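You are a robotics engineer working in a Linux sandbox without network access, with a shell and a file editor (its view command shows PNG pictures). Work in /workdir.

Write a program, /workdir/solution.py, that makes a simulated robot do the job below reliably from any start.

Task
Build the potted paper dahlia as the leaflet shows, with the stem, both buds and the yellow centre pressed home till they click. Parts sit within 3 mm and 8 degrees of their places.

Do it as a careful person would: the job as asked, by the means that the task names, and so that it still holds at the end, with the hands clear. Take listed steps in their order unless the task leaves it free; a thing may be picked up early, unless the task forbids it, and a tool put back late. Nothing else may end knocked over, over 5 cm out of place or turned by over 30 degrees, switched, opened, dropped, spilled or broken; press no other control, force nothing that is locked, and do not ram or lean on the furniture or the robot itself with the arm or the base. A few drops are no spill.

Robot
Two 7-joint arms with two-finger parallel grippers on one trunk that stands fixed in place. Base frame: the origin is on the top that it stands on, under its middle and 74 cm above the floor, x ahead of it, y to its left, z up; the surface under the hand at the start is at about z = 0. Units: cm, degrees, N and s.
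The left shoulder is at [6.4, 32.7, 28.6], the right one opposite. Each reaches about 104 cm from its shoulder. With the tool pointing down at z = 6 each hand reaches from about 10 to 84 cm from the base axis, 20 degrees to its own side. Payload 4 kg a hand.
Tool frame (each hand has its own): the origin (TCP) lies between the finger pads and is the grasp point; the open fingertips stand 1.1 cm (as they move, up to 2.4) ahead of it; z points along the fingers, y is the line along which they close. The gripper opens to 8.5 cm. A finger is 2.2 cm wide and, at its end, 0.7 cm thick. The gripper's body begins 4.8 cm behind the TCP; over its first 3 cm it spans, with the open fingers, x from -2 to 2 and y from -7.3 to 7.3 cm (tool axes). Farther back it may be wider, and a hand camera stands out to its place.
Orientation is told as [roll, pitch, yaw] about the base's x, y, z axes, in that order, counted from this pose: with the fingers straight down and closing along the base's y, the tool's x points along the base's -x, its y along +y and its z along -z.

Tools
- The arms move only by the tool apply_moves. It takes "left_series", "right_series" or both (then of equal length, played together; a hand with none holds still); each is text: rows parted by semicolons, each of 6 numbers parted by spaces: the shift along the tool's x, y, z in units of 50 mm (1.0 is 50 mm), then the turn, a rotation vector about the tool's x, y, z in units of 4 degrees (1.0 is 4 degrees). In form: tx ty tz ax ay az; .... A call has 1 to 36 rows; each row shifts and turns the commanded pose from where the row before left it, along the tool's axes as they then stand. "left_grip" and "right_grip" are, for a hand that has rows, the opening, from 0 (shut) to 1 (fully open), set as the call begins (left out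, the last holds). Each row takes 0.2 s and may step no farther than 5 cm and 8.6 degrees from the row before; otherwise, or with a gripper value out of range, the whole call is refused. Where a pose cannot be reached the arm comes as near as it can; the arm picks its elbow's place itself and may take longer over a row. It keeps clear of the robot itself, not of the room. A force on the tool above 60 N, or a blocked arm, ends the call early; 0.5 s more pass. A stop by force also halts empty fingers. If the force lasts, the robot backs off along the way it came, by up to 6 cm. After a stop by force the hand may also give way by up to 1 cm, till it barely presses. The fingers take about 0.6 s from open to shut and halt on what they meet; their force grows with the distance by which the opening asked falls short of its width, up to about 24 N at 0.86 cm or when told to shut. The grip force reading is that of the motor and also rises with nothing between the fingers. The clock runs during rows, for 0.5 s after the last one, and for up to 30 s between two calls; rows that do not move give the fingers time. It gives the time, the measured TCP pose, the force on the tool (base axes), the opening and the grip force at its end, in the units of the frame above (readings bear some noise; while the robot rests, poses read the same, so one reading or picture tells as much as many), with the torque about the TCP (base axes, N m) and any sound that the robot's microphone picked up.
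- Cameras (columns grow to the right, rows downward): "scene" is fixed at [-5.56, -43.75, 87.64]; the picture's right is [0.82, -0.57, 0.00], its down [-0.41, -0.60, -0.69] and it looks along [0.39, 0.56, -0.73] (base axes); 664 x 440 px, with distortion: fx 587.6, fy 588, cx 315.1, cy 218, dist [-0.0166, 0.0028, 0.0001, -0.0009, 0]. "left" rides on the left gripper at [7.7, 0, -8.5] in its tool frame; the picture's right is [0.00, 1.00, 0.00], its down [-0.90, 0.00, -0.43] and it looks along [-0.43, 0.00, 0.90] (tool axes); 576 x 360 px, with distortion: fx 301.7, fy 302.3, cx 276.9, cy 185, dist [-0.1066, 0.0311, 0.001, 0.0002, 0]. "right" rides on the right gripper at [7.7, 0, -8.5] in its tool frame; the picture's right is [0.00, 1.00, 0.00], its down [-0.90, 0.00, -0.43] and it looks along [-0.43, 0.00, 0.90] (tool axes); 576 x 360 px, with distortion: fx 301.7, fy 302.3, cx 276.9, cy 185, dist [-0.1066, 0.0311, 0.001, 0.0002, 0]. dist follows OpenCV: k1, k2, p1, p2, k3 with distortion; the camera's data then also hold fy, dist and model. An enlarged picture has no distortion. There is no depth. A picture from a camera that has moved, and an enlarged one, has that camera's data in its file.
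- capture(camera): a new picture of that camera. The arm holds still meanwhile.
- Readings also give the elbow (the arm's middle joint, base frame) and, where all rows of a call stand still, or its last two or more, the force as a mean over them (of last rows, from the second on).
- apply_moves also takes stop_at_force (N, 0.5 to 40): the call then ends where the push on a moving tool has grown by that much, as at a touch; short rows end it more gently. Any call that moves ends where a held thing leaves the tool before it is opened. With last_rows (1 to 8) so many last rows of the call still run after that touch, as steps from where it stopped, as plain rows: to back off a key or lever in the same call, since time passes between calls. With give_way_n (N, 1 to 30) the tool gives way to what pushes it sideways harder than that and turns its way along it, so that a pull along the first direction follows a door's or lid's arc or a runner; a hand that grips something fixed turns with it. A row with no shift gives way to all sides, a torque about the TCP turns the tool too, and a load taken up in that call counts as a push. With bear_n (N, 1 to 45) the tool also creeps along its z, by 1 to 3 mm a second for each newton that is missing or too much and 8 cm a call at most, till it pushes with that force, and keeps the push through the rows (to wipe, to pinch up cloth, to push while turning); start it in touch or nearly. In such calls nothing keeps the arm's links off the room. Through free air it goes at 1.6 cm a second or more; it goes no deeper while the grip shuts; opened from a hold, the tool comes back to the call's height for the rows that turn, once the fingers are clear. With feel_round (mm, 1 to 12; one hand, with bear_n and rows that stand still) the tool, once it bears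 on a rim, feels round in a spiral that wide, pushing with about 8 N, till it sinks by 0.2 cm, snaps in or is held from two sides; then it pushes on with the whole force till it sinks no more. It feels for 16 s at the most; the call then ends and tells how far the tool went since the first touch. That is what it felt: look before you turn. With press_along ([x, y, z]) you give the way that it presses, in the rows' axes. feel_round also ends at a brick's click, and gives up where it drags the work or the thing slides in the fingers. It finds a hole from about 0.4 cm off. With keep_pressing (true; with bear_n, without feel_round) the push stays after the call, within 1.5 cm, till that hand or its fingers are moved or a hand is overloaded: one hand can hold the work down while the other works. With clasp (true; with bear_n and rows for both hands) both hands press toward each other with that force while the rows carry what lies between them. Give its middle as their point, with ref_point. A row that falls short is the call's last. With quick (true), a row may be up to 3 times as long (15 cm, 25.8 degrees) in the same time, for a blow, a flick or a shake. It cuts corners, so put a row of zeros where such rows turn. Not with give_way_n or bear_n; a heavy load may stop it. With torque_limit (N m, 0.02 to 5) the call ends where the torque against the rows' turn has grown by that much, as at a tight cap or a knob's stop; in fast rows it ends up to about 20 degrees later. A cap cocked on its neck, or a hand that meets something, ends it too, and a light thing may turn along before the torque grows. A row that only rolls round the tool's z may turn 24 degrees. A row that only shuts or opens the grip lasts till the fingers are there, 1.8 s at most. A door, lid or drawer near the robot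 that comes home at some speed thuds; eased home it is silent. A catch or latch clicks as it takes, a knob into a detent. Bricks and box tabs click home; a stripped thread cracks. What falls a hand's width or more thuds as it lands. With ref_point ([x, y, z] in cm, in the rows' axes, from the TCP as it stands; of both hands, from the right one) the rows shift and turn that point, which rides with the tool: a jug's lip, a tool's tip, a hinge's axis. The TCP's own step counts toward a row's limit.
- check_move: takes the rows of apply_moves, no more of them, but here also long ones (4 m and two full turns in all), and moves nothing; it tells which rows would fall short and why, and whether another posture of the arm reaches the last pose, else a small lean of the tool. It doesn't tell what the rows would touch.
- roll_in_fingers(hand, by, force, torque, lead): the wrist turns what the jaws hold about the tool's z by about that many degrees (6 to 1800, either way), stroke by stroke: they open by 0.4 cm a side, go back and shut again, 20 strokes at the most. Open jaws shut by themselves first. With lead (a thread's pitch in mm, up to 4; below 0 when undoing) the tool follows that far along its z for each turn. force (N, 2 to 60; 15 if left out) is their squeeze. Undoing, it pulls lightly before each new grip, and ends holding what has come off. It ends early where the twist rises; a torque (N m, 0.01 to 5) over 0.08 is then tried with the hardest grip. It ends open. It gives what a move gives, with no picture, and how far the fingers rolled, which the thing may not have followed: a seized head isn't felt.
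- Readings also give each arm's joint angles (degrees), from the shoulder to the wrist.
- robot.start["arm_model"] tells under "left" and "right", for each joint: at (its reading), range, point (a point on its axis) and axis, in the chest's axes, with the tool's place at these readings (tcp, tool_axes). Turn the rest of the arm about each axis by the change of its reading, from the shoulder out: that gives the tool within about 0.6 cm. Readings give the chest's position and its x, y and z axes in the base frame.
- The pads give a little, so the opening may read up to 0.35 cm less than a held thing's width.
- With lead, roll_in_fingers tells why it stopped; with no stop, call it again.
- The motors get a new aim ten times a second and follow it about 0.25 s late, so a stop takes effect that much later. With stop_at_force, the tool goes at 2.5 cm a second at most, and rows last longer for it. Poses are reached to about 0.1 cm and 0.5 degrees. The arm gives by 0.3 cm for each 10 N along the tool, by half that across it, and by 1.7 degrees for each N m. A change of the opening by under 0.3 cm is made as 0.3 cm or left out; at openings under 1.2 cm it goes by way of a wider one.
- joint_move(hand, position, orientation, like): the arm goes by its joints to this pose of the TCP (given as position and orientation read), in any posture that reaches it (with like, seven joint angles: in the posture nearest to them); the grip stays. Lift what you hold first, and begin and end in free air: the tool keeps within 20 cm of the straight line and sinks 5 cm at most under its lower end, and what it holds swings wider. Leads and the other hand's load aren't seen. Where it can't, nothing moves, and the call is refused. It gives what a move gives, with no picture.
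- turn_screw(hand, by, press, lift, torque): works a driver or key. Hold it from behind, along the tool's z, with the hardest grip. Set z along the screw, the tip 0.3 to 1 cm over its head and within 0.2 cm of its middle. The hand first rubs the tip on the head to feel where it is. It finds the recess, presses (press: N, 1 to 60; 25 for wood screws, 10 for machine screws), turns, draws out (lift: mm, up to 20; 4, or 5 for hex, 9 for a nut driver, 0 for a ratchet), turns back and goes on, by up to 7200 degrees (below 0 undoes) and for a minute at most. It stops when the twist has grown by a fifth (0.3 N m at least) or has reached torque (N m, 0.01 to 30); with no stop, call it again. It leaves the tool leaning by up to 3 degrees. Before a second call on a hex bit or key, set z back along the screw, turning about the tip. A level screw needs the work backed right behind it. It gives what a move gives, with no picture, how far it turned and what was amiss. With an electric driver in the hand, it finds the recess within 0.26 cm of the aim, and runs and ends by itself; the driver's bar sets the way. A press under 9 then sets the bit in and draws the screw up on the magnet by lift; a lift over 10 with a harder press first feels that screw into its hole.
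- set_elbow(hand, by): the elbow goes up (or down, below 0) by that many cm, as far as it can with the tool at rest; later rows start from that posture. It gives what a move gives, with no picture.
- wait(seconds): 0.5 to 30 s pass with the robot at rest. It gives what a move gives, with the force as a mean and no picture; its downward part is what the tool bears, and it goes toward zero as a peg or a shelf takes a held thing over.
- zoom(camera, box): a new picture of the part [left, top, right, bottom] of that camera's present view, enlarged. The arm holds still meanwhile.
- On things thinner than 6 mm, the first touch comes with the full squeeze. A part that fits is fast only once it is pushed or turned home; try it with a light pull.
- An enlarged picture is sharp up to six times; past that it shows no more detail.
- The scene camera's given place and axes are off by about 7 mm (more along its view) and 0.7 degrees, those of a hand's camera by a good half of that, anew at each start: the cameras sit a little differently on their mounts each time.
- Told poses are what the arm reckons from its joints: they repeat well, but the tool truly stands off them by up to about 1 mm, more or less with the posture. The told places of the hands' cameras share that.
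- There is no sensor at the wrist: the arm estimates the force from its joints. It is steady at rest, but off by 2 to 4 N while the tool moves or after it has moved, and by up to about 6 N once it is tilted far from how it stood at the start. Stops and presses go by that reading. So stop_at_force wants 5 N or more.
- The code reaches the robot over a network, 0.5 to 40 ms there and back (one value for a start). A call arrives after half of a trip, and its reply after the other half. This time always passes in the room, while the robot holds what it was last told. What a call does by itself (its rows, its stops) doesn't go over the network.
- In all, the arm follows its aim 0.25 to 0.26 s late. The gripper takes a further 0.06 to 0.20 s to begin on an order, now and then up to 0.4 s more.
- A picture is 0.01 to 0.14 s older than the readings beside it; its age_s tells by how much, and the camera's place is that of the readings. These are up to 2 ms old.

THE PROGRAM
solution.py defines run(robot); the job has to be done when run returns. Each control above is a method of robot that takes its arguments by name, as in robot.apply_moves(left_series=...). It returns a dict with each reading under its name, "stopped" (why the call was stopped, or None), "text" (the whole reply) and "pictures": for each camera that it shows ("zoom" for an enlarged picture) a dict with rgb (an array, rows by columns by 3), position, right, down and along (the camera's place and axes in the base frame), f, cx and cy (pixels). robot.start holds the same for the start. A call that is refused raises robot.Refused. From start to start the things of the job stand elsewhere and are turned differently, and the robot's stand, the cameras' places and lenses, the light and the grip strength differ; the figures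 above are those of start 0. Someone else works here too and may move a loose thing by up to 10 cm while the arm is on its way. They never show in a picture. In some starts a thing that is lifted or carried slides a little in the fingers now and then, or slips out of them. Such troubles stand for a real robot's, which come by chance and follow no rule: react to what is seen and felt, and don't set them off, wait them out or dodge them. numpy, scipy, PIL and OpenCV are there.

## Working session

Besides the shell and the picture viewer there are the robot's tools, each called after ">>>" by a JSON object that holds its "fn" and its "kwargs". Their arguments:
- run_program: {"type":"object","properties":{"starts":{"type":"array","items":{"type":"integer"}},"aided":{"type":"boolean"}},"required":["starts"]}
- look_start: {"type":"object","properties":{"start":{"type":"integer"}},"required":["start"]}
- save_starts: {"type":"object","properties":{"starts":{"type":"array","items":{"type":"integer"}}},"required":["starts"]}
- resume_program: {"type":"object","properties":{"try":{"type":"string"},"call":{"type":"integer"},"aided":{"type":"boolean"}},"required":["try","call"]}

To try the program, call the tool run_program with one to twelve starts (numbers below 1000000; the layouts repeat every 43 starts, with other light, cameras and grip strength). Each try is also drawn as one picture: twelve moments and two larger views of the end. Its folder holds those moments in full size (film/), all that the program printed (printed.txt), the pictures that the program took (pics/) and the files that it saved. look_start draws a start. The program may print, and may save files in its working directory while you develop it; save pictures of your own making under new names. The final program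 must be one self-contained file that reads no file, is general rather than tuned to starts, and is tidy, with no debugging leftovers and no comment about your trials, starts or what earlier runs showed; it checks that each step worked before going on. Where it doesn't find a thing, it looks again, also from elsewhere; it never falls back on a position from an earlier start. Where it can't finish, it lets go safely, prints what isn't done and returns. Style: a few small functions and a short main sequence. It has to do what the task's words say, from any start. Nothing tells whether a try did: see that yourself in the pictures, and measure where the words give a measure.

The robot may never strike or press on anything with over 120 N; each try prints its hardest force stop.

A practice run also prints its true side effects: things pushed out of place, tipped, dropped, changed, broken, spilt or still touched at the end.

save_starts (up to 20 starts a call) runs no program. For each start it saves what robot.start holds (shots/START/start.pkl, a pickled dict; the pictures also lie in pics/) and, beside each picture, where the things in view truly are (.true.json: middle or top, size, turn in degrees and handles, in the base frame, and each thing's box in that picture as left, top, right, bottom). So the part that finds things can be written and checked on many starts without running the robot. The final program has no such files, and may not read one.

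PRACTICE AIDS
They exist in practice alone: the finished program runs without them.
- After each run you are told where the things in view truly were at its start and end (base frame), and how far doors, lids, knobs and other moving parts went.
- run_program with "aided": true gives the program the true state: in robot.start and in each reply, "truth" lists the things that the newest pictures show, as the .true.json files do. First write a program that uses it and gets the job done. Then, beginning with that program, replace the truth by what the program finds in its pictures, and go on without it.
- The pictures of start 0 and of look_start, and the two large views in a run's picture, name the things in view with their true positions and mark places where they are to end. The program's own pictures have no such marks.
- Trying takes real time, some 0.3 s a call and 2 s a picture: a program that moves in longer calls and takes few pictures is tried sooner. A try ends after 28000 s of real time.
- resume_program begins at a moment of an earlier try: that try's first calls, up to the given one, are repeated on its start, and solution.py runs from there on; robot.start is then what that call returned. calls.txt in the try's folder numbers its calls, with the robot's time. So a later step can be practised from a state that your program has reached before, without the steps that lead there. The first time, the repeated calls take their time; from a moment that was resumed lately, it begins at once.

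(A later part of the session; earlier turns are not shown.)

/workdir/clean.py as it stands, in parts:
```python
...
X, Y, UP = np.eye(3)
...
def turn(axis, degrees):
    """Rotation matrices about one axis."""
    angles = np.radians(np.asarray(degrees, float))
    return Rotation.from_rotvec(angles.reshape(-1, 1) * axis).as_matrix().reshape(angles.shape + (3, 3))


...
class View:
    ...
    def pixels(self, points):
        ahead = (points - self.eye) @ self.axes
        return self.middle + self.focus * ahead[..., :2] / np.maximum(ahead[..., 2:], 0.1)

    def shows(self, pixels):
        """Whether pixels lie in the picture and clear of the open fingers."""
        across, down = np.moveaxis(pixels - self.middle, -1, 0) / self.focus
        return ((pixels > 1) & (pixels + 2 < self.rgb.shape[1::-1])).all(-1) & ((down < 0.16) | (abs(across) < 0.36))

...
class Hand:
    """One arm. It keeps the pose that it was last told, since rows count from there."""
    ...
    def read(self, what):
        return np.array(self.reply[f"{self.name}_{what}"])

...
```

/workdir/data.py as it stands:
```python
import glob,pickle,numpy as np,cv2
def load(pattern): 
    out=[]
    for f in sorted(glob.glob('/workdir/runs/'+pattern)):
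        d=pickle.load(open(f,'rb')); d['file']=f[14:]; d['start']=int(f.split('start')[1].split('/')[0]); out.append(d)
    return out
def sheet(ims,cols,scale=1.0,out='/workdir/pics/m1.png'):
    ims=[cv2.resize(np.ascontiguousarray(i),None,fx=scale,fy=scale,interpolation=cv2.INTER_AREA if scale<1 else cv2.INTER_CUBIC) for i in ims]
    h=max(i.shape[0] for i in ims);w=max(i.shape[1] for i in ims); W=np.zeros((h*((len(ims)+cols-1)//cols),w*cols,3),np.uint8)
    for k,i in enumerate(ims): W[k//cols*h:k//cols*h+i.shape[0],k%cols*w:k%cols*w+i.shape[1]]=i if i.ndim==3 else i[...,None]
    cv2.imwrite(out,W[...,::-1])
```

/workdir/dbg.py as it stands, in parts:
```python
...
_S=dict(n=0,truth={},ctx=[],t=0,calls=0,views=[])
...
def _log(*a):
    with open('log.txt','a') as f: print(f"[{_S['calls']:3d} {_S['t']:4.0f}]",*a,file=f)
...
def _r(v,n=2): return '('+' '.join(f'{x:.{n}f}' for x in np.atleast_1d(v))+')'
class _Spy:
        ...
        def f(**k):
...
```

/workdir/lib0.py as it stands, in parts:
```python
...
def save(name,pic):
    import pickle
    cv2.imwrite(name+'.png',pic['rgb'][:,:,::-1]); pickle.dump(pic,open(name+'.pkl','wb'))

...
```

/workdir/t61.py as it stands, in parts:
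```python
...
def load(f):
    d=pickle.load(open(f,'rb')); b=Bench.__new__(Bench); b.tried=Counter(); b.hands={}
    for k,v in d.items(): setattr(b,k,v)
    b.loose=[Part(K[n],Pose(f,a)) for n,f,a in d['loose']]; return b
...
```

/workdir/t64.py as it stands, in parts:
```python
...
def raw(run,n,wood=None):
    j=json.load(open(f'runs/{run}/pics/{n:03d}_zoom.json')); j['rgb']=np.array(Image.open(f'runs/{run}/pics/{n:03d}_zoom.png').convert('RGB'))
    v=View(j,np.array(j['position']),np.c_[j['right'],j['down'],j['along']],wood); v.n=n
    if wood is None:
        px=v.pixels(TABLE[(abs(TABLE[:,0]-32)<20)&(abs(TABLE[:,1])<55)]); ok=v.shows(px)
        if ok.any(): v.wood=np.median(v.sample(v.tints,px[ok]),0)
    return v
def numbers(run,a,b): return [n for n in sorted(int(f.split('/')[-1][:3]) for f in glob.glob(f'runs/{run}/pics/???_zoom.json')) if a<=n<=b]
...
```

```bash
cd /workdir && cat > t69.py <<'E'
from t64 import *
ims=[]
for run,pot,yaw in (('074_start4348',(24.9,-17.5),-11),('074_start4354',(23.8,5.6),-80)):
    row=turn(UP,yaw)@X; heads=np.array([np.r_[pot,11.2]+s*3*row for s in (1,-1)]); got=[]
    for n in numbers(run,0,999):
        j=json.load(open(f'runs/{run}/pics/{n:03d}_zoom.json'))
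        if j['f']>420: continue
        v=raw(run,n,np.zeros(3)); u=v.pixels(heads)
        if v.shows(u).all(): got.append((n,v,u))
    print(run,[g[0] for g in got])
    for n,v,u in got[-4:]:
        im=cv2.resize(cv2.getRectSubPix(v.rgb.astype(np.uint8),(200,200),tuple(u.mean(0))),None,fx=1.5,fy=1.5); cv2.putText(im,f'{run[-4:]} {n}',(4,16),0,.6,(255,255,255),2); ims.append(im)
sheet(ims,4,1)
E
python3 t69.py; ls runs/074_start4348/film
```

```text
074_start4348 [25, 26, 27, 65, 158, 233, 266, 299, 333, 351, 377]
074_start4354 [10, 11, 222, 259, 291, 326]
00_0s.png
01_39s.png
02_80s.png
03_104s.png
04_143s.png
05_185s.png
06_246s.png
07_317s.png
08_392s.png
09_488s.png
10_675s.png
11_811s.png
```

View /workdir/runs/074_start4348/film.png

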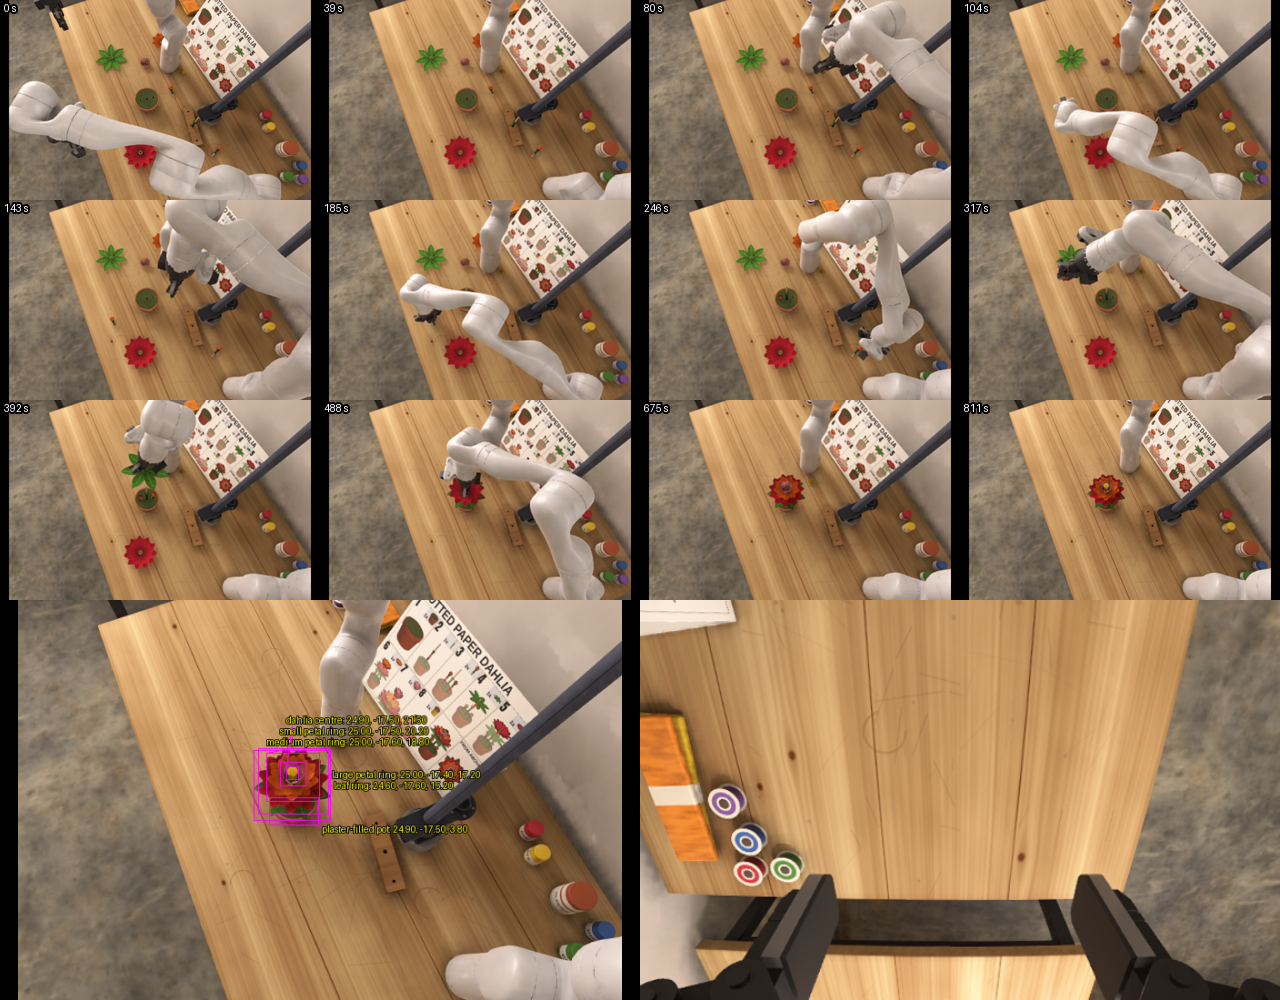

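View /workdir/runs/074_start4354/film.png

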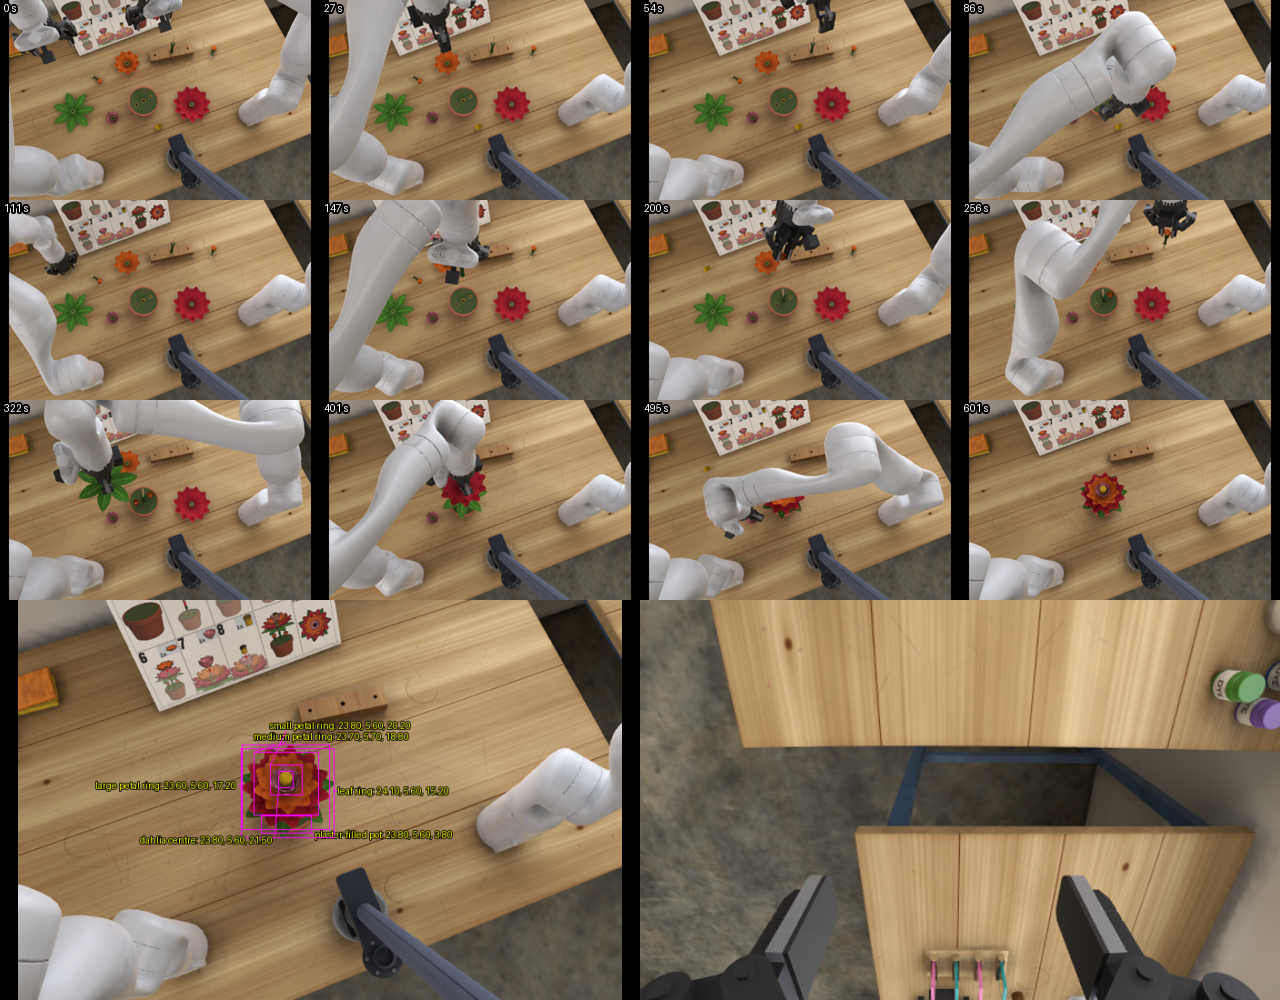

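>>> {"fn": "run_program", "kwargs": {"starts": [4360,4361,4362,4363,4364,4365,4366,4367,4368,4369,4370,4371]}}

```text
start 4360: the program ran to its end; ended at 593 s after 319 calls; force stops 0; side effects: none; picture: runs/075_start4360/film.png
truly, at the start (base frame, cm): plaster-filled pot middle [43.1, -1.6, 3.8], turned 127.0 degrees; leaf ring middle [27.1, 38.8, 0.7], turned 21.0 degrees; large petal ring middle [14.3, -6.9, 1.3], turned 97.0 degrees; medium petal ring middle [44.0, 15.4, 1.6], turned -83.0 degrees; small petal ring middle [26.5, 6.5, 1.6], turned -138.0 degrees; dahlia stem middle [41.5, -28.2, 8.6], turned -93.0 degrees; dahlia bud middle [51.4, -23.1, 0.8], turned -14.0 degrees; dahlia bud middle [33.4, -34.2, 0.8], turned 9.0 degrees; dahlia centre middle [30.6, 16.1, 1.0], turned -126.0 degrees; drilled block middle [41.5, -28.2, 1.4], turned -93.0 degrees; leaflet middle [67.3, 1.4, 13.3], turned -87.0 degrees
truly, at the end (base frame, cm): plaster-filled pot middle [43.1, -1.6, 3.8], turned 127.0 degrees; leaf ring middle [43.4, -1.5, 15.2], turned 20.0 degrees; large petal ring middle [43.0, -1.6, 17.2], turned -144.0 degrees; medium petal ring middle [43.1, -1.5, 18.8], turned 97.0 degrees; small petal ring middle [43.1, -1.6, 20.2], turned -48.0 degrees; dahlia stem middle [43.1, -1.6, 13.3], turned -78.0 degrees; dahlia bud middle [41.3, 0.8, 8.8], turned 135.0 degrees; dahlia centre middle [43.1, -1.6, 21.5], turned 70.0 degrees

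start 4361: the program ran to its end; ended at 527 s after 298 calls; force stops 0; side effects: none; picture: runs/075_start4361/film.png
truly, at the start (base frame, cm): plaster-filled pot middle [32.7, 8.2, 3.8], turned 80.0 degrees; leaf ring middle [43.0, 40.2, 0.7], turned 1.0 degrees; large petal ring middle [19.7, -13.6, 1.3], turned -68.0 degrees; medium petal ring middle [23.0, 29.4, 1.6], turned -8.0 degrees; small petal ring middle [18.8, 17.6, 1.6], turned -15.0 degrees; dahlia stem middle [43.7, -14.5, 8.6], turned -82.0 degrees; dahlia bud middle [48.9, 16.8, 0.8], turned 28.0 degrees; dahlia bud middle [47.7, 10.6, 0.8], turned 147.0 degrees; dahlia centre middle [32.0, 28.3, 1.0], turned 76.0 degrees; drilled block middle [43.7, -14.5, 1.4], turned -82.0 degrees; ribbon reel middle [63.5, 61.5, 1.1], turned -90.0 degrees; leaflet middle [69.0, 11.8, 13.3], turned -91.0 degrees; ribbon reel middle [61.5, 68.5, 1.1], turned -90.0 degrees; crepe fold middle [72.0, 60.0, 1.8], turned -89.0 degrees; ribbon reel middle [56.0, 74.0, 1.1], turned -90.0 degrees; crepe fold middle [72.0, 60.0, 0.6], turned -94.0 degrees
truly, at the end (base frame, cm): plaster-filled pot middle [32.7, 8.2, 3.8], turned 80.0 degrees; leaf ring middle [33.1, 8.2, 15.2], turned 2.0 degrees; large petal ring middle [32.8, 8.3, 17.2], turned 51.0 degrees; medium petal ring middle [32.9, 8.2, 18.8], turned -11.0 degrees; small petal ring middle [32.8, 8.2, 20.2], turned -164.0 degrees; dahlia stem middle [32.7, 8.2, 13.3], turned -38.0 degrees; dahlia bud middle [33.2, 11.1, 8.8], turned 44.0 degrees; dahlia bud middle [32.2, 5.2, 8.8], turned -63.0 degrees; dahlia centre middle [32.7, 8.2, 21.5], turned -73.0 degrees

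start 4362: the program ran to its end; ended at 625 s after 326 calls; force stops 0; side effects: none; picture: runs/075_start4362/film.png
truly, at the start (base frame, cm): plaster-filled pot middle [32.6, 9.3, 3.8], turned 79.0 degrees; leaf ring middle [23.8, 32.4, 0.7], turned 47.0 degrees; large petal ring middle [26.5, -18.8, 1.3], turned -89.0 degrees; medium petal ring middle [47.4, 23.3, 1.6], turned -5.0 degrees; small petal ring middle [20.7, 7.3, 1.6], turned 53.0 degrees; dahlia stem middle [41.8, -25.3, 8.6], turned -104.0 degrees; dahlia bud middle [18.3, -1.6, 0.8], turned 14.0 degrees; dahlia bud middle [41.6, -7.1, 0.8], turned -17.0 degrees; dahlia centre middle [48.3, -4.6, 1.0], turned 146.0 degrees; drilled block middle [41.8, -25.3, 1.4], turned -104.0 degrees; leaflet middle [65.9, -5.5, 13.3], turned -92.0 degrees
truly, at the end (base frame, cm): plaster-filled pot middle [32.6, 9.3, 3.8], turned 79.0 degrees; leaf ring middle [32.8, 9.6, 15.2], turned 53.0 degrees; large petal ring middle [32.7, 9.3, 17.2], turned 24.0 degrees; medium petal ring middle [32.8, 9.3, 18.8], turned -6.0 degrees; small petal ring middle [32.6, 9.3, 20.2], turned 149.0 degrees; dahlia stem middle [32.6, 9.3, 13.3], turned -104.0 degrees; dahlia bud middle [32.0, 6.4, 8.8], turned -42.0 degrees; dahlia centre middle [32.6, 9.3, 21.5], turned -47.0 degrees
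the leaf ring is no longer where it was

start 4363: the program ran to its end; ended at 625 s after 318 calls; force stops 0; side effects: none; picture: runs/075_start4363/film.png
truly, at the start (base frame, cm): plaster-filled pot middle [35.4, 3.6, 3.8], turned 33.0 degrees; leaf ring middle [39.6, 28.0, 0.7], turned -152.0 degrees; large petal ring middle [24.7, -30.4, 1.3], turned 12.0 degrees; medium petal ring middle [10.0, 14.0, 1.6], turned 134.0 degrees; small petal ring middle [49.6, -5.9, 1.6], turned 128.0 degrees; dahlia stem middle [41.8, -31.8, 8.6], turned -107.0 degrees; dahlia bud middle [49.5, -25.4, 0.8], turned 21.0 degrees; dahlia bud middle [50.5, -16.4, 0.8], turned 6.0 degrees; dahlia centre middle [23.7, -16.3, 1.0], turned 141.0 degrees; leaflet middle [67.9, 1.8, 13.3], turned -88.0 degrees; drilled block middle [41.8, -31.8, 1.4], turned -107.0 degrees; dye tub middle [72.0, -46.5, 2.7], turned -115.0 degrees; plaster tub middle [73.0, -58.0, 4.0], turned -90.0 degrees; dye tub middle [74.0, -41.0, 2.7], turned -80.0 degrees; dye tub middle [67.0, -68.0, 2.7], turned -70.0 degrees; dye tub middle [72.0, -71.5, 2.7], turned -120.0 degrees
truly, at the end (base frame, cm): leaf ring middle [35.8, 3.5, 15.2], turned -31.0 degrees; large petal ring middle [35.5, 3.6, 17.2], turned -31.0 degrees; medium petal ring middle [35.4, 3.7, 18.8], turned 128.0 degrees; small petal ring middle [35.4, 3.6, 20.2], turned -7.0 degrees; dahlia stem middle [35.4, 3.6, 13.3], turned -47.0 degrees; dahlia bud middle [32.9, 2.0, 8.8], turned -134.0 degrees; dahlia bud middle [37.9, 5.3, 8.8], turned 71.0 degrees; dahlia centre middle [35.4, 3.6, 21.5], turned 52.0 degrees

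start 4364: the program ran to its end; ended at 586 s after 296 calls; force stops 0; side effects: none; picture: runs/075_start4364/film.png
truly, at the start (base frame, cm): plaster-filled pot middle [29.8, 14.4, 3.8], turned -80.0 degrees; leaf ring middle [7.9, 48.1, 0.7], turned 97.0 degrees; large petal ring middle [20.3, -9.5, 1.3], turned -166.0 degrees; medium petal ring middle [25.9, 37.2, 1.6], turned 93.0 degrees; small petal ring middle [17.3, 20.9, 1.6], turned -138.0 degrees; dahlia stem middle [39.0, -7.6, 8.6], turned -90.0 degrees; dahlia bud middle [45.7, 14.6, 0.8], turned 104.0 degrees; dahlia bud middle [27.8, 3.4, 0.8], turned -52.0 degrees; dahlia centre middle [40.6, 8.3, 1.0], turned 99.0 degrees; leaflet middle [63.1, 21.9, 13.3], turned -84.0 degrees; drilled block middle [39.0, -7.6, 1.4], turned -90.0 degrees
truly, at the end (base frame, cm): plaster-filled pot middle [29.8, 14.3, 3.8], turned -80.0 degrees; leaf ring middle [29.5, 14.0, 15.2], turned -128.0 degrees; large petal ring middle [29.7, 14.4, 17.2], turned 134.0 degrees; medium petal ring middle [29.8, 14.4, 18.8], turned 94.0 degrees; small petal ring middle [29.8, 14.3, 20.2], turned -154.0 degrees; dahlia stem middle [29.8, 14.3, 13.3], turned 105.0 degrees; dahlia bud middle [30.3, 11.3, 8.8], turned -51.0 degrees; dahlia centre middle [29.8, 14.3, 21.5], turned -67.0 degrees

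start 4365: the program ran to its end; ended at 708 s after 363 calls; force stops 0; side effects: none; picture: runs/075_start4365/film.png
truly, at the start (base frame, cm): plaster-filled pot middle [27.5, -0.1, 3.8], turned 176.0 degrees; leaf ring middle [32.2, 47.9, 0.7], turned -130.0 degrees; large petal ring middle [27.9, -20.8, 1.3], turned -143.0 degrees; medium petal ring middle [37.5, 25.4, 1.6], turned 172.0 degrees; small petal ring middle [18.7, 15.7, 1.6], turned -35.0 degrees; dahlia stem middle [46.8, -16.1, 8.6], turned -85.0 degrees; dahlia bud middle [42.3, -27.4, 0.8], turned -78.0 degrees; dahlia bud middle [51.5, -5.7, 0.8], turned 37.0 degrees; dahlia centre middle [13.7, 0.1, 1.0], turned 11.0 degrees; drilled block middle [46.8, -16.1, 1.4], turned -85.0 degrees; leaflet middle [69.5, 2.2, 13.3], turned -94.0 degrees; dye tub middle [72.0, -31.5, 2.7], turned -115.0 degrees; dye tub middle [74.0, -26.0, 2.7], turned -80.0 degrees; plaster tub middle [73.0, -43.0, 4.0], turned -90.0 degrees; dye tub middle [67.0, -53.0, 2.7], turned -70.0 degrees
truly, at the end (base frame, cm): plaster-filled pot middle [27.5, -0.1, 3.8], turned 176.0 degrees; leaf ring middle [27.1, -0.1, 15.2], turned 170.0 degrees; large petal ring middle [27.6, -0.2, 17.2], turned -24.0 degrees; medium petal ring middle [27.3, -0.1, 18.8], turned 165.0 degrees; small petal ring middle [27.5, -0.2, 20.2], turned -34.0 degrees; dahlia stem middle [27.5, -0.1, 13.3], turned -161.0 degrees; dahlia bud middle [30.5, -0.3, 8.8], turned 16.0 degrees; dahlia bud middle [24.5, 0.1, 8.8], turned 169.0 degrees; dahlia centre middle [27.5, -0.1, 21.5], turned -53.0 degrees
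the right arm did not get where it was to go

start 4366: the program ran to its end; ended at 610 s after 337 calls; force stops 0; side effects: none; picture: runs/075_start4366/film.png
truly, at the start (base frame, cm): plaster-filled pot middle [19.1, 14.6, 3.8], turned -67.0 degrees; leaf ring middle [33.6, 45.7, 0.7], turned 91.0 degrees; large petal ring middle [25.5, -19.8, 1.3], turned -168.0 degrees; medium petal ring middle [35.7, 20.6, 1.6], turned -124.0 degrees; small petal ring middle [29.9, 0.3, 1.6], turned 4.0 degrees; dahlia stem middle [44.5, -14.1, 8.6], turned -68.0 degrees; dahlia bud middle [43.1, 4.0, 0.8], turned 14.0 degrees; dahlia bud middle [46.7, -25.4, 0.8], turned 87.0 degrees; dahlia centre middle [13.1, 2.3, 1.0], turned -167.0 degrees; drilled block middle [44.5, -14.1, 1.4], turned -68.0 degrees; leaflet middle [63.5, 6.8, 13.3], turned -90.0 degrees; dye tub middle [74.0, -26.0, 2.7], turned -80.0 degrees
truly, at the end (base frame, cm): plaster-filled pot middle [19.1, 14.6, 3.8], turned -67.0 degrees; leaf ring middle [19.5, 14.6, 15.2], turned 12.0 degrees; large petal ring middle [19.2, 14.6, 17.2], turned 32.0 degrees; medium petal ring middle [19.0, 14.5, 18.8], turned -114.0 degrees; small petal ring middle [19.1, 14.6, 20.2], turned -102.0 degrees; dahlia stem middle [19.1, 14.6, 13.3], turned -24.0 degrees; dahlia bud middle [20.2, 11.8, 8.8], turned -20.0 degrees; dahlia bud middle [17.9, 17.3, 8.8], turned 45.0 degrees; dahlia centre middle [19.1, 14.6, 21.5], turned -56.0 degrees

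start 4367: the program ran to its end; ended at 729 s after 376 calls; force stops 0; side effects: none; picture: runs/075_start4367/film.png
truly, at the start (base frame, cm): plaster-filled pot middle [23.2, 5.5, 3.8], turned -12.0 degrees; leaf ring middle [46.0, 37.0, 0.7], turned 80.0 degrees; large petal ring middle [16.4, -18.1, 1.3], turned 6.0 degrees; medium petal ring middle [38.6, 17.5, 1.6], turned 79.0 degrees; small petal ring middle [25.5, 19.9, 1.6], turned 47.0 degrees; dahlia stem middle [40.9, -21.9, 8.6], turned -90.0 degrees; dahlia bud middle [48.0, -4.1, 0.8], turned -52.0 degrees; dahlia bud middle [50.1, 4.3, 0.8], turned 93.0 degrees; dahlia centre middle [38.7, -6.5, 1.0], turned 120.0 degrees; drilled block middle [40.9, -21.9, 1.4], turned -90.0 degrees; leaflet middle [66.9, 0.5, 13.3], turned -89.0 degrees
truly, at the end (base frame, cm): plaster-filled pot middle [23.2, 5.5, 3.8], turned -12.0 degrees; leaf ring middle [23.4, 5.8, 15.2], turned 70.0 degrees; large petal ring middle [23.3, 5.3, 17.2], turned -37.0 degrees; medium petal ring middle [23.2, 5.3, 18.8], turned -104.0 degrees; small petal ring middle [23.3, 5.4, 20.2], turned 18.0 degrees; dahlia stem middle [23.2, 5.5, 13.3], turned 89.0 degrees; dahlia bud middle [20.3, 6.1, 8.8], turned -117.0 degrees; dahlia bud middle [26.2, 4.8, 8.8], turned -57.0 degrees; dahlia centre middle [23.2, 5.5, 21.5], turned -51.0 degrees
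the medium ring slipped out of the fingers
the medium ring slipped out of the fingers

start 4368: the program ran to its end; ended at 538 s after 293 calls; force stops 0; side effects: none; picture: runs/075_start4368/film.png
truly, at the start (base frame, cm): plaster-filled pot middle [30.8, 1.0, 3.8], turned -28.0 degrees; leaf ring middle [40.3, 40.1, 0.7], turned -87.0 degrees; large petal ring middle [29.6, -24.0, 1.3], turned 7.0 degrees; medium petal ring middle [44.2, 19.4, 1.6], turned 40.0 degrees; dahlia stem middle [41.9, -19.4, 8.6], turned -90.0 degrees; dahlia bud middle [17.9, -16.3, 0.8], turned 153.0 degrees; dahlia bud middle [50.6, -30.2, 0.8], turned 162.0 degrees; drilled block middle [41.9, -19.4, 1.4], turned -90.0 degrees; leaflet middle [67.0, 5.6, 13.3], turned -85.0 degrees; dye tub middle [72.0, -36.5, 2.7], turned -115.0 degrees; dye tub middle [74.0, -31.0, 2.7], turned -80.0 degrees; plaster tub middle [73.0, -48.0, 4.0], turned -90.0 degrees
truly, at the end (base frame, cm): plaster-filled pot middle [30.8, 1.0, 3.8], turned -28.0 degrees; leaf ring middle [30.6, 1.3, 15.2], turned 123.0 degrees; large petal ring middle [30.8, 1.1, 17.2], turned 126.0 degrees; medium petal ring middle [30.9, 1.1, 18.8], turned 40.0 degrees; small petal ring middle [30.8, 1.0, 20.2], turned -128.0 degrees; dahlia stem middle [30.8, 1.0, 13.3], turned -60.0 degrees; dahlia bud middle [28.2, 2.4, 8.8], turned 167.0 degrees; dahlia bud middle [33.5, -0.4, 8.8], turned -44.0 degrees; dahlia centre middle [30.8, 1.0, 21.5], turned 57.0 degrees

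start 4369: the program ran to its end; ended at 597 s after 318 calls; force stops 1, the hardest at 60 N; side effects: none; picture: runs/075_start4369/film.png
truly, at the start (base frame, cm): plaster-filled pot middle [25.7, 9.4, 3.8], turned -72.0 degrees; leaf ring middle [16.4, 49.4, 0.7], turned -87.0 degrees; large petal ring middle [18.9, -10.9, 1.3], turned 19.0 degrees; medium petal ring middle [31.9, 26.2, 1.6], turned -105.0 degrees; small petal ring middle [13.0, 22.2, 1.6], turned -78.0 degrees; dahlia stem middle [35.7, -9.4, 8.6], turned -91.0 degrees; dahlia bud middle [39.7, 9.7, 0.8], turned 138.0 degrees; dahlia bud middle [36.6, -23.6, 0.8], turned -138.0 degrees; dahlia centre middle [46.4, 0.1, 1.0], turned -152.0 degrees; drilled block middle [35.7, -9.4, 1.4], turned -91.0 degrees; leaflet middle [60.3, 4.8, 13.3], turned -92.0 degrees; dye tub middle [69.0, -21.0, 2.7], turned -80.0 degrees
truly, at the end (base frame, cm): plaster-filled pot middle [25.7, 9.4, 3.8], turned -72.0 degrees; leaf ring middle [25.7, 9.0, 15.2], turned -97.0 degrees; large petal ring middle [25.8, 9.4, 17.2], turned -23.0 degrees; medium petal ring middle [25.7, 9.3, 18.8], turned -110.0 degrees; small petal ring middle [25.8, 9.4, 20.2], turned -168.0 degrees; dahlia stem middle [25.7, 9.4, 13.3], turned 104.0 degrees; dahlia bud middle [24.8, 12.2, 8.8], turned 56.0 degrees; dahlia bud middle [26.7, 6.6, 8.8], turned -38.0 degrees; dahlia centre middle [25.7, 9.4, 21.5], turned 76.0 degrees

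start 4370: the program ran to its end; ended at 616 s after 320 calls; force stops 0; side effects: none; picture: runs/075_start4370/film.png
truly, at the start (base frame, cm): plaster-filled pot middle [14.1, 1.1, 3.8], turned -174.0 degrees; leaf ring middle [23.2, 37.1, 0.7], turned -165.0 degrees; large petal ring middle [24.8, -31.9, 1.3], turned 174.0 degrees; medium petal ring middle [35.3, 8.3, 1.6], turned -80.0 degrees; small petal ring middle [22.0, 17.6, 1.6], turned -97.0 degrees; dahlia stem middle [39.8, -15.7, 8.6], turned -85.0 degrees; dahlia bud middle [47.8, -5.5, 0.8], turned -43.0 degrees; dahlia bud middle [29.4, -11.8, 0.8], turned 81.0 degrees; dahlia centre middle [42.3, -33.2, 1.0], turned -27.0 degrees; leaflet middle [64.0, 4.2, 13.3], turned -94.0 degrees; drilled block middle [39.8, -15.7, 1.4], turned -85.0 degrees; dye tub middle [72.0, -41.5, 2.7], turned -115.0 degrees; plaster tub middle [73.0, -53.0, 4.0], turned -90.0 degrees; dye tub middle [74.0, -36.0, 2.7], turned -80.0 degrees; dye tub middle [75.0, -61.5, 2.7], turned -85.0 degrees
truly, at the end (base frame, cm): plaster-filled pot middle [14.3, 1.1, 3.8], turned -174.0 degrees; leaf ring middle [14.1, 0.7, 15.2], turned -114.0 degrees; large petal ring middle [14.3, 1.0, 17.2], turned -21.0 degrees; medium petal ring middle [14.2, 1.2, 18.8], turned 86.0 degrees; small petal ring middle [14.3, 1.0, 20.2], turned 23.0 degrees; dahlia stem middle [14.3, 1.1, 13.3], turned -129.0 degrees; dahlia bud middle [17.2, 1.4, 8.8], turned -12.0 degrees; dahlia centre middle [14.3, 1.1, 21.5], turned 35.0 degrees

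start 4371: the program ran to its end; ended at 867 s after 444 calls; force stops 0; side effects: none; picture: runs/075_start4371/film.png
truly, at the start (base frame, cm): plaster-filled pot middle [43.9, -9.6, 3.8], turned -115.0 degrees; leaf ring middle [35.2, 33.5, 0.7], turned 104.0 degrees; large petal ring middle [21.1, -31.3, 1.3], turned -96.0 degrees; medium petal ring middle [29.1, -1.0, 1.6], turned -174.0 degrees; small petal ring middle [13.6, 17.4, 1.6], turned -157.0 degrees; dahlia stem middle [39.7, -30.1, 8.6], turned -106.0 degrees; dahlia bud middle [19.0, -15.7, 0.8], turned 31.0 degrees; dahlia bud middle [32.7, -43.5, 0.8], turned -2.0 degrees; dahlia centre middle [37.2, -44.2, 1.0], turned -55.0 degrees; leaflet middle [65.9, -2.1, 13.3], turned -87.0 degrees; drilled block middle [39.7, -30.1, 1.4], turned -106.0 degrees
truly, at the end (base frame, cm): plaster-filled pot middle [43.9, -9.5, 3.8], turned -115.0 degrees; leaf ring middle [43.7, -9.8, 15.2], turned -127.0 degrees; large petal ring middle [43.8, -9.7, 17.2], turned -127.0 degrees; medium petal ring middle [43.8, -9.6, 18.8], turned 172.0 degrees; small petal ring middle [43.9, -9.6, 20.2], turned 57.0 degrees; dahlia stem middle [43.9, -9.5, 13.3], turned 104.0 degrees; dahlia bud middle [42.6, -12.3, 8.8], turned -66.0 degrees; dahlia centre middle [43.9, -9.5, 21.5], turned -68.0 degrees
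the leaf ring slipped out of the fingers
the small ring slipped out of the fingers
something is in the way of the fingers at the small ring
```

```bash
cd /workdir && cat clean.py dbg.py > solution.py && cat >> solution.py <<'E'
_fo=Hand.follow
def _fo2(s,path,axes=None,step=3.5,**how):
    a=s.aim[0].copy(); r=_fo(s,path,axes,step,**how)
    if not r and 'stop_at_force' not in how: _log('   SHORT',s.name,_S['ctx'],[f.name for f in _tb.extract_stack()[-4:-1]],'from',_r(a,1),'path',[_r(p,1) for p in np.atleast_2d(path)],'at',_r(s.read('position'),1),'ori',_r(s.read('orientation'),0),'joints',_r(s.read('joint angles'),0),s.reply['stopped'])
    return r
Hand.follow=_fo2
E
python3 - <<'E'
from PIL import Image
import glob
ims=[]
for s in (4360,4362,4364,4370,4371):
    im=Image.open(f'/workdir/runs/075_start{s}/film.png'); ims.append(im.crop((0,200,1280,600)).resize((1024,320)))
o=Image.new('RGB',(1024,1600))
for i,im in enumerate(ims): o.paste(im,(0,320*i))
o.save('/workdir/pics/m2.png')
E
```

```text
(no output)
```

>>> {"fn": "run_program", "kwargs": {"starts": [4369,4365], "aided": true}}

```text
start 4369: the program ran to its end; ended at 600 s after 319 calls; force stops 0; side effects: none; picture: runs/076_start4369/film.png
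truly, at the start (base frame, cm): plaster-filled pot middle [25.7, 9.4, 3.8], turned -72.0 degrees; leaf ring middle [16.4, 49.4, 0.7], turned -87.0 degrees; large petal ring middle [18.9, -10.9, 1.3], turned 19.0 degrees; medium petal ring middle [31.9, 26.2, 1.6], turned -105.0 degrees; small petal ring middle [13.0, 22.2, 1.6], turned -78.0 degrees; dahlia stem middle [35.7, -9.4, 8.6], turned -91.0 degrees; dahlia bud middle [39.7, 9.7, 0.8], turned 138.0 degrees; dahlia bud middle [36.6, -23.6, 0.8], turned -138.0 degrees; dahlia centre middle [46.4, 0.1, 1.0], turned -152.0 degrees; drilled block middle [35.7, -9.4, 1.4], turned -91.0 degrees; leaflet middle [60.3, 4.8, 13.3], turned -92.0 degrees; dye tub middle [69.0, -21.0, 2.7], turned -80.0 degrees
truly, at the end (base frame, cm): plaster-filled pot middle [25.7, 9.4, 3.8], turned -72.0 degrees; leaf ring middle [25.6, 9.0, 15.2], turned -98.0 degrees; large petal ring middle [25.8, 9.3, 17.2], turned -23.0 degrees; medium petal ring middle [25.7, 9.3, 18.8], turned -110.0 degrees; small petal ring middle [25.7, 9.4, 20.2], turned -168.0 degrees; dahlia stem middle [25.7, 9.4, 13.3], turned -16.0 degrees; dahlia bud middle [24.8, 12.2, 8.8], turned 52.0 degrees; dahlia bud middle [26.7, 6.6, 8.8], turned -46.0 degrees; dahlia centre middle [25.7, 9.4, 21.5], turned 76.0 degrees

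start 4365: the program ran to its end; ended at 755 s after 384 calls; force stops 0; side effects: none; picture: runs/076_start4365/film.png
truly, at the start (base frame, cm): plaster-filled pot middle [27.5, -0.1, 3.8], turned 176.0 degrees; leaf ring middle [32.2, 47.9, 0.7], turned -130.0 degrees; large petal ring middle [27.9, -20.8, 1.3], turned -143.0 degrees; medium petal ring middle [37.5, 25.4, 1.6], turned 172.0 degrees; small petal ring middle [18.7, 15.7, 1.6], turned -35.0 degrees; dahlia stem middle [46.8, -16.1, 8.6], turned -85.0 degrees; dahlia bud middle [42.3, -27.4, 0.8], turned -78.0 degrees; dahlia bud middle [51.5, -5.7, 0.8], turned 37.0 degrees; dahlia centre middle [13.7, 0.1, 1.0], turned 11.0 degrees; drilled block middle [46.8, -16.1, 1.4], turned -85.0 degrees; leaflet middle [69.5, 2.2, 13.3], turned -94.0 degrees; dye tub middle [72.0, -31.5, 2.7], turned -115.0 degrees; dye tub middle [74.0, -26.0, 2.7], turned -80.0 degrees; plaster tub middle [73.0, -43.0, 4.0], turned -90.0 degrees; dye tub middle [67.0, -53.0, 2.7], turned -70.0 degrees
truly, at the end (base frame, cm): plaster-filled pot middle [27.4, -0.1, 3.8], turned 176.0 degrees; leaf ring middle [27.1, -0.1, 15.2], turned 171.0 degrees; large petal ring middle [27.6, -0.2, 17.2], turned -22.0 degrees; medium petal ring middle [27.3, -0.1, 18.8], turned 155.0 degrees; small petal ring middle [27.4, -0.2, 20.2], turned -34.0 degrees; dahlia stem middle [27.4, -0.1, 13.3], turned -161.0 degrees; dahlia bud middle [30.4, -0.4, 8.8], turned 30.0 degrees; dahlia bud middle [24.5, 0.1, 8.8], turned 170.0 degrees; dahlia centre middle [27.4, -0.1, 21.5], turned -16.0 degrees
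the right arm did not get where it was to go
the medium ring is no longer where it was
```

```bash
cd /workdir && cp final_074.py solution.py; for s in 4369 4365; do echo == $s; grep -nE -B4 -A3 "SHORT|60 N|TROUBLE|too|exceed" runs/076_start$s/log.txt | cut -c1-420; done
```

```text
== 4369
== 4365
64-[143  277] entered (-0.03 0.04 0.70)
65-[147  284]     left {'stop_at_force': 6} (31.12 0.37 13.81) F (0 -2 2) gap 0.0 heard None | stopped in row 18 (left hand): FORCE
66-[148  287]     left {'bear_n': 18} (30.98 0.27 13.57) F (-2 -3 18) gap 0.0 heard snap | None
67-[151  292] TAKE bud -1 cost 14.3 width 2.45 lean 50 (19.9 28.3 2.7)
68:[154  310]    SHORT right ['build_in', 'take'] ['take', 'approach', 'move'] from (19.9 28.3 39.0) path ['(19.9 28.3 30.2)', '(19.9 28.3 21.5)', '(19.9 28.3 12.7)'] at (19.9 28.2 26.4) ori (0 29 -140) joints (88 32 1 78 26 52 -60) None
69:[154  310] TROUBLE take the right arm did not get where it was to go
70-[161  330] pot v59 (27.48 -0.38 0.00) (1.00 -0.06 0.00) q 0.34
71-[162  330] measure v60 left leaf ring 0.5 q 0.56 mid (32.41 47.62 0.65) tilt 0 az -180 ERR (0.21 -0.28 -0.05) tilt 0 yaw -130.0
72-[163  330] measure v61 left medium ring 0.5 q 0.55 mid (37.61 25.01 1.60) tilt 0 az -180 ERR (0.11 -0.39 0.00) tilt 0 yaw 172.0
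--
110-[268  534] share v87 large ring 0.96
111-[269  535] TAKE medium ring -1 cost 0.2 width 1.8 lean -0 (37.6 25.0 3.3)
112-[273  562] measure v88 right medium ring 0.3 q 0.46 mid (37.64 25.40 1.62) tilt 0 az -180 ERR (0.14 0.00 0.02) tilt 0 yaw 172.0
113-[275  563] measure v89 right medium ring 0.15 q 0.03 mid (37.97 25.35 1.62) tilt 0 az -180 ERR (6.17 2.45 0.02) tilt 0 yaw 172.0
114:[275  563] TROUBLE take the medium ring is no longer where it was
115-[281  580] measure v91 left medium ring 0.5 q 0.55 mid (30.09 21.73 1.60) tilt 0 az -180 ERR (0.09 -0.37 0.00) tilt 0 yaw 171.0
116-[282  580] measure v92 left small ring 0.5 q 0.49 mid (18.71 15.39 1.60) tilt 0 az -180 ERR (0.01 -0.31 0.00) tilt 0 yaw -35.0
117-[283  580] measure v93 left centre 0.5 q 0.46 mid (42.70 5.70 1.05) tilt 84 az 69 ERR (0.00 -0.40 0.05) tilt 83 yaw 141.0
```

View /workdir/pics/m2.png

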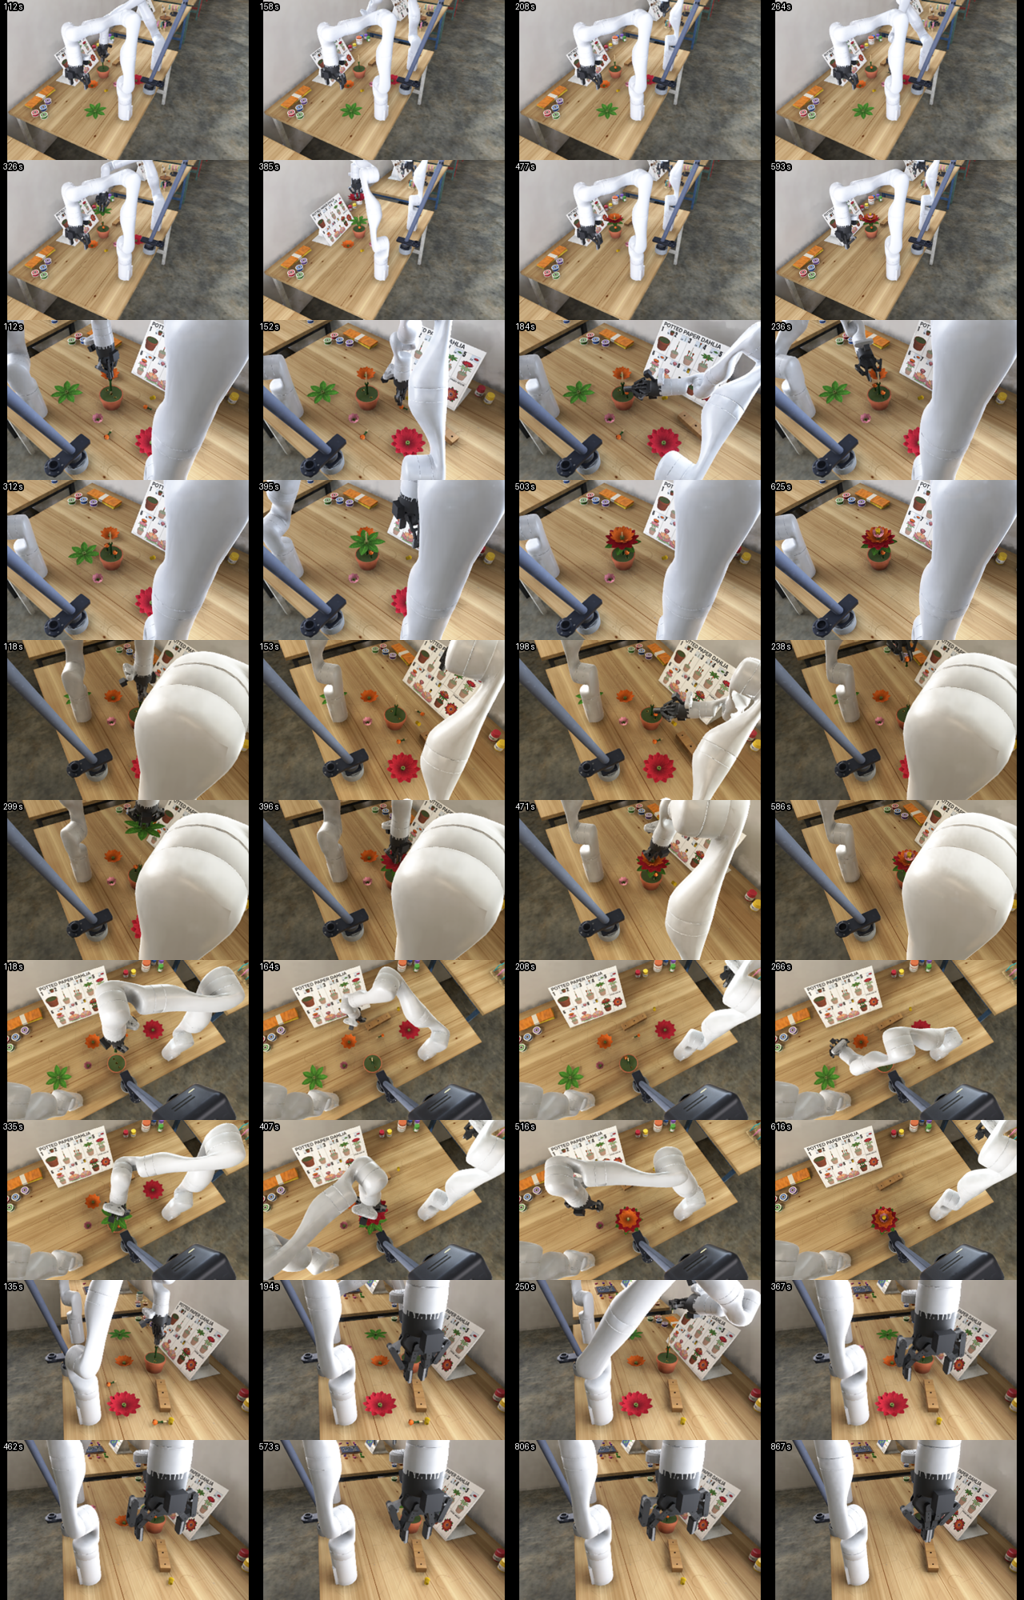

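```bash
cd /workdir && md5sum solution.py final_074.py && wc -l solution.py && python3 -c "import ast;ast.parse(open('solution.py').read());print('ok')" && grep -nE "open\(|pickle|truth|imwrite|\.save\(" solution.py; grep -n "print(" solution.py
```

```text
94b8c2e9911110e12440ffbc7b178791  solution.py
94b8c2e9911110e12440ffbc7b178791  final_074.py
1287 solution.py
ok
1261:            print(trouble)
1278:            print(trouble)
1285:            print("not built in:", ", ".join(left.name for left in ORDER[bench.done:]))
```

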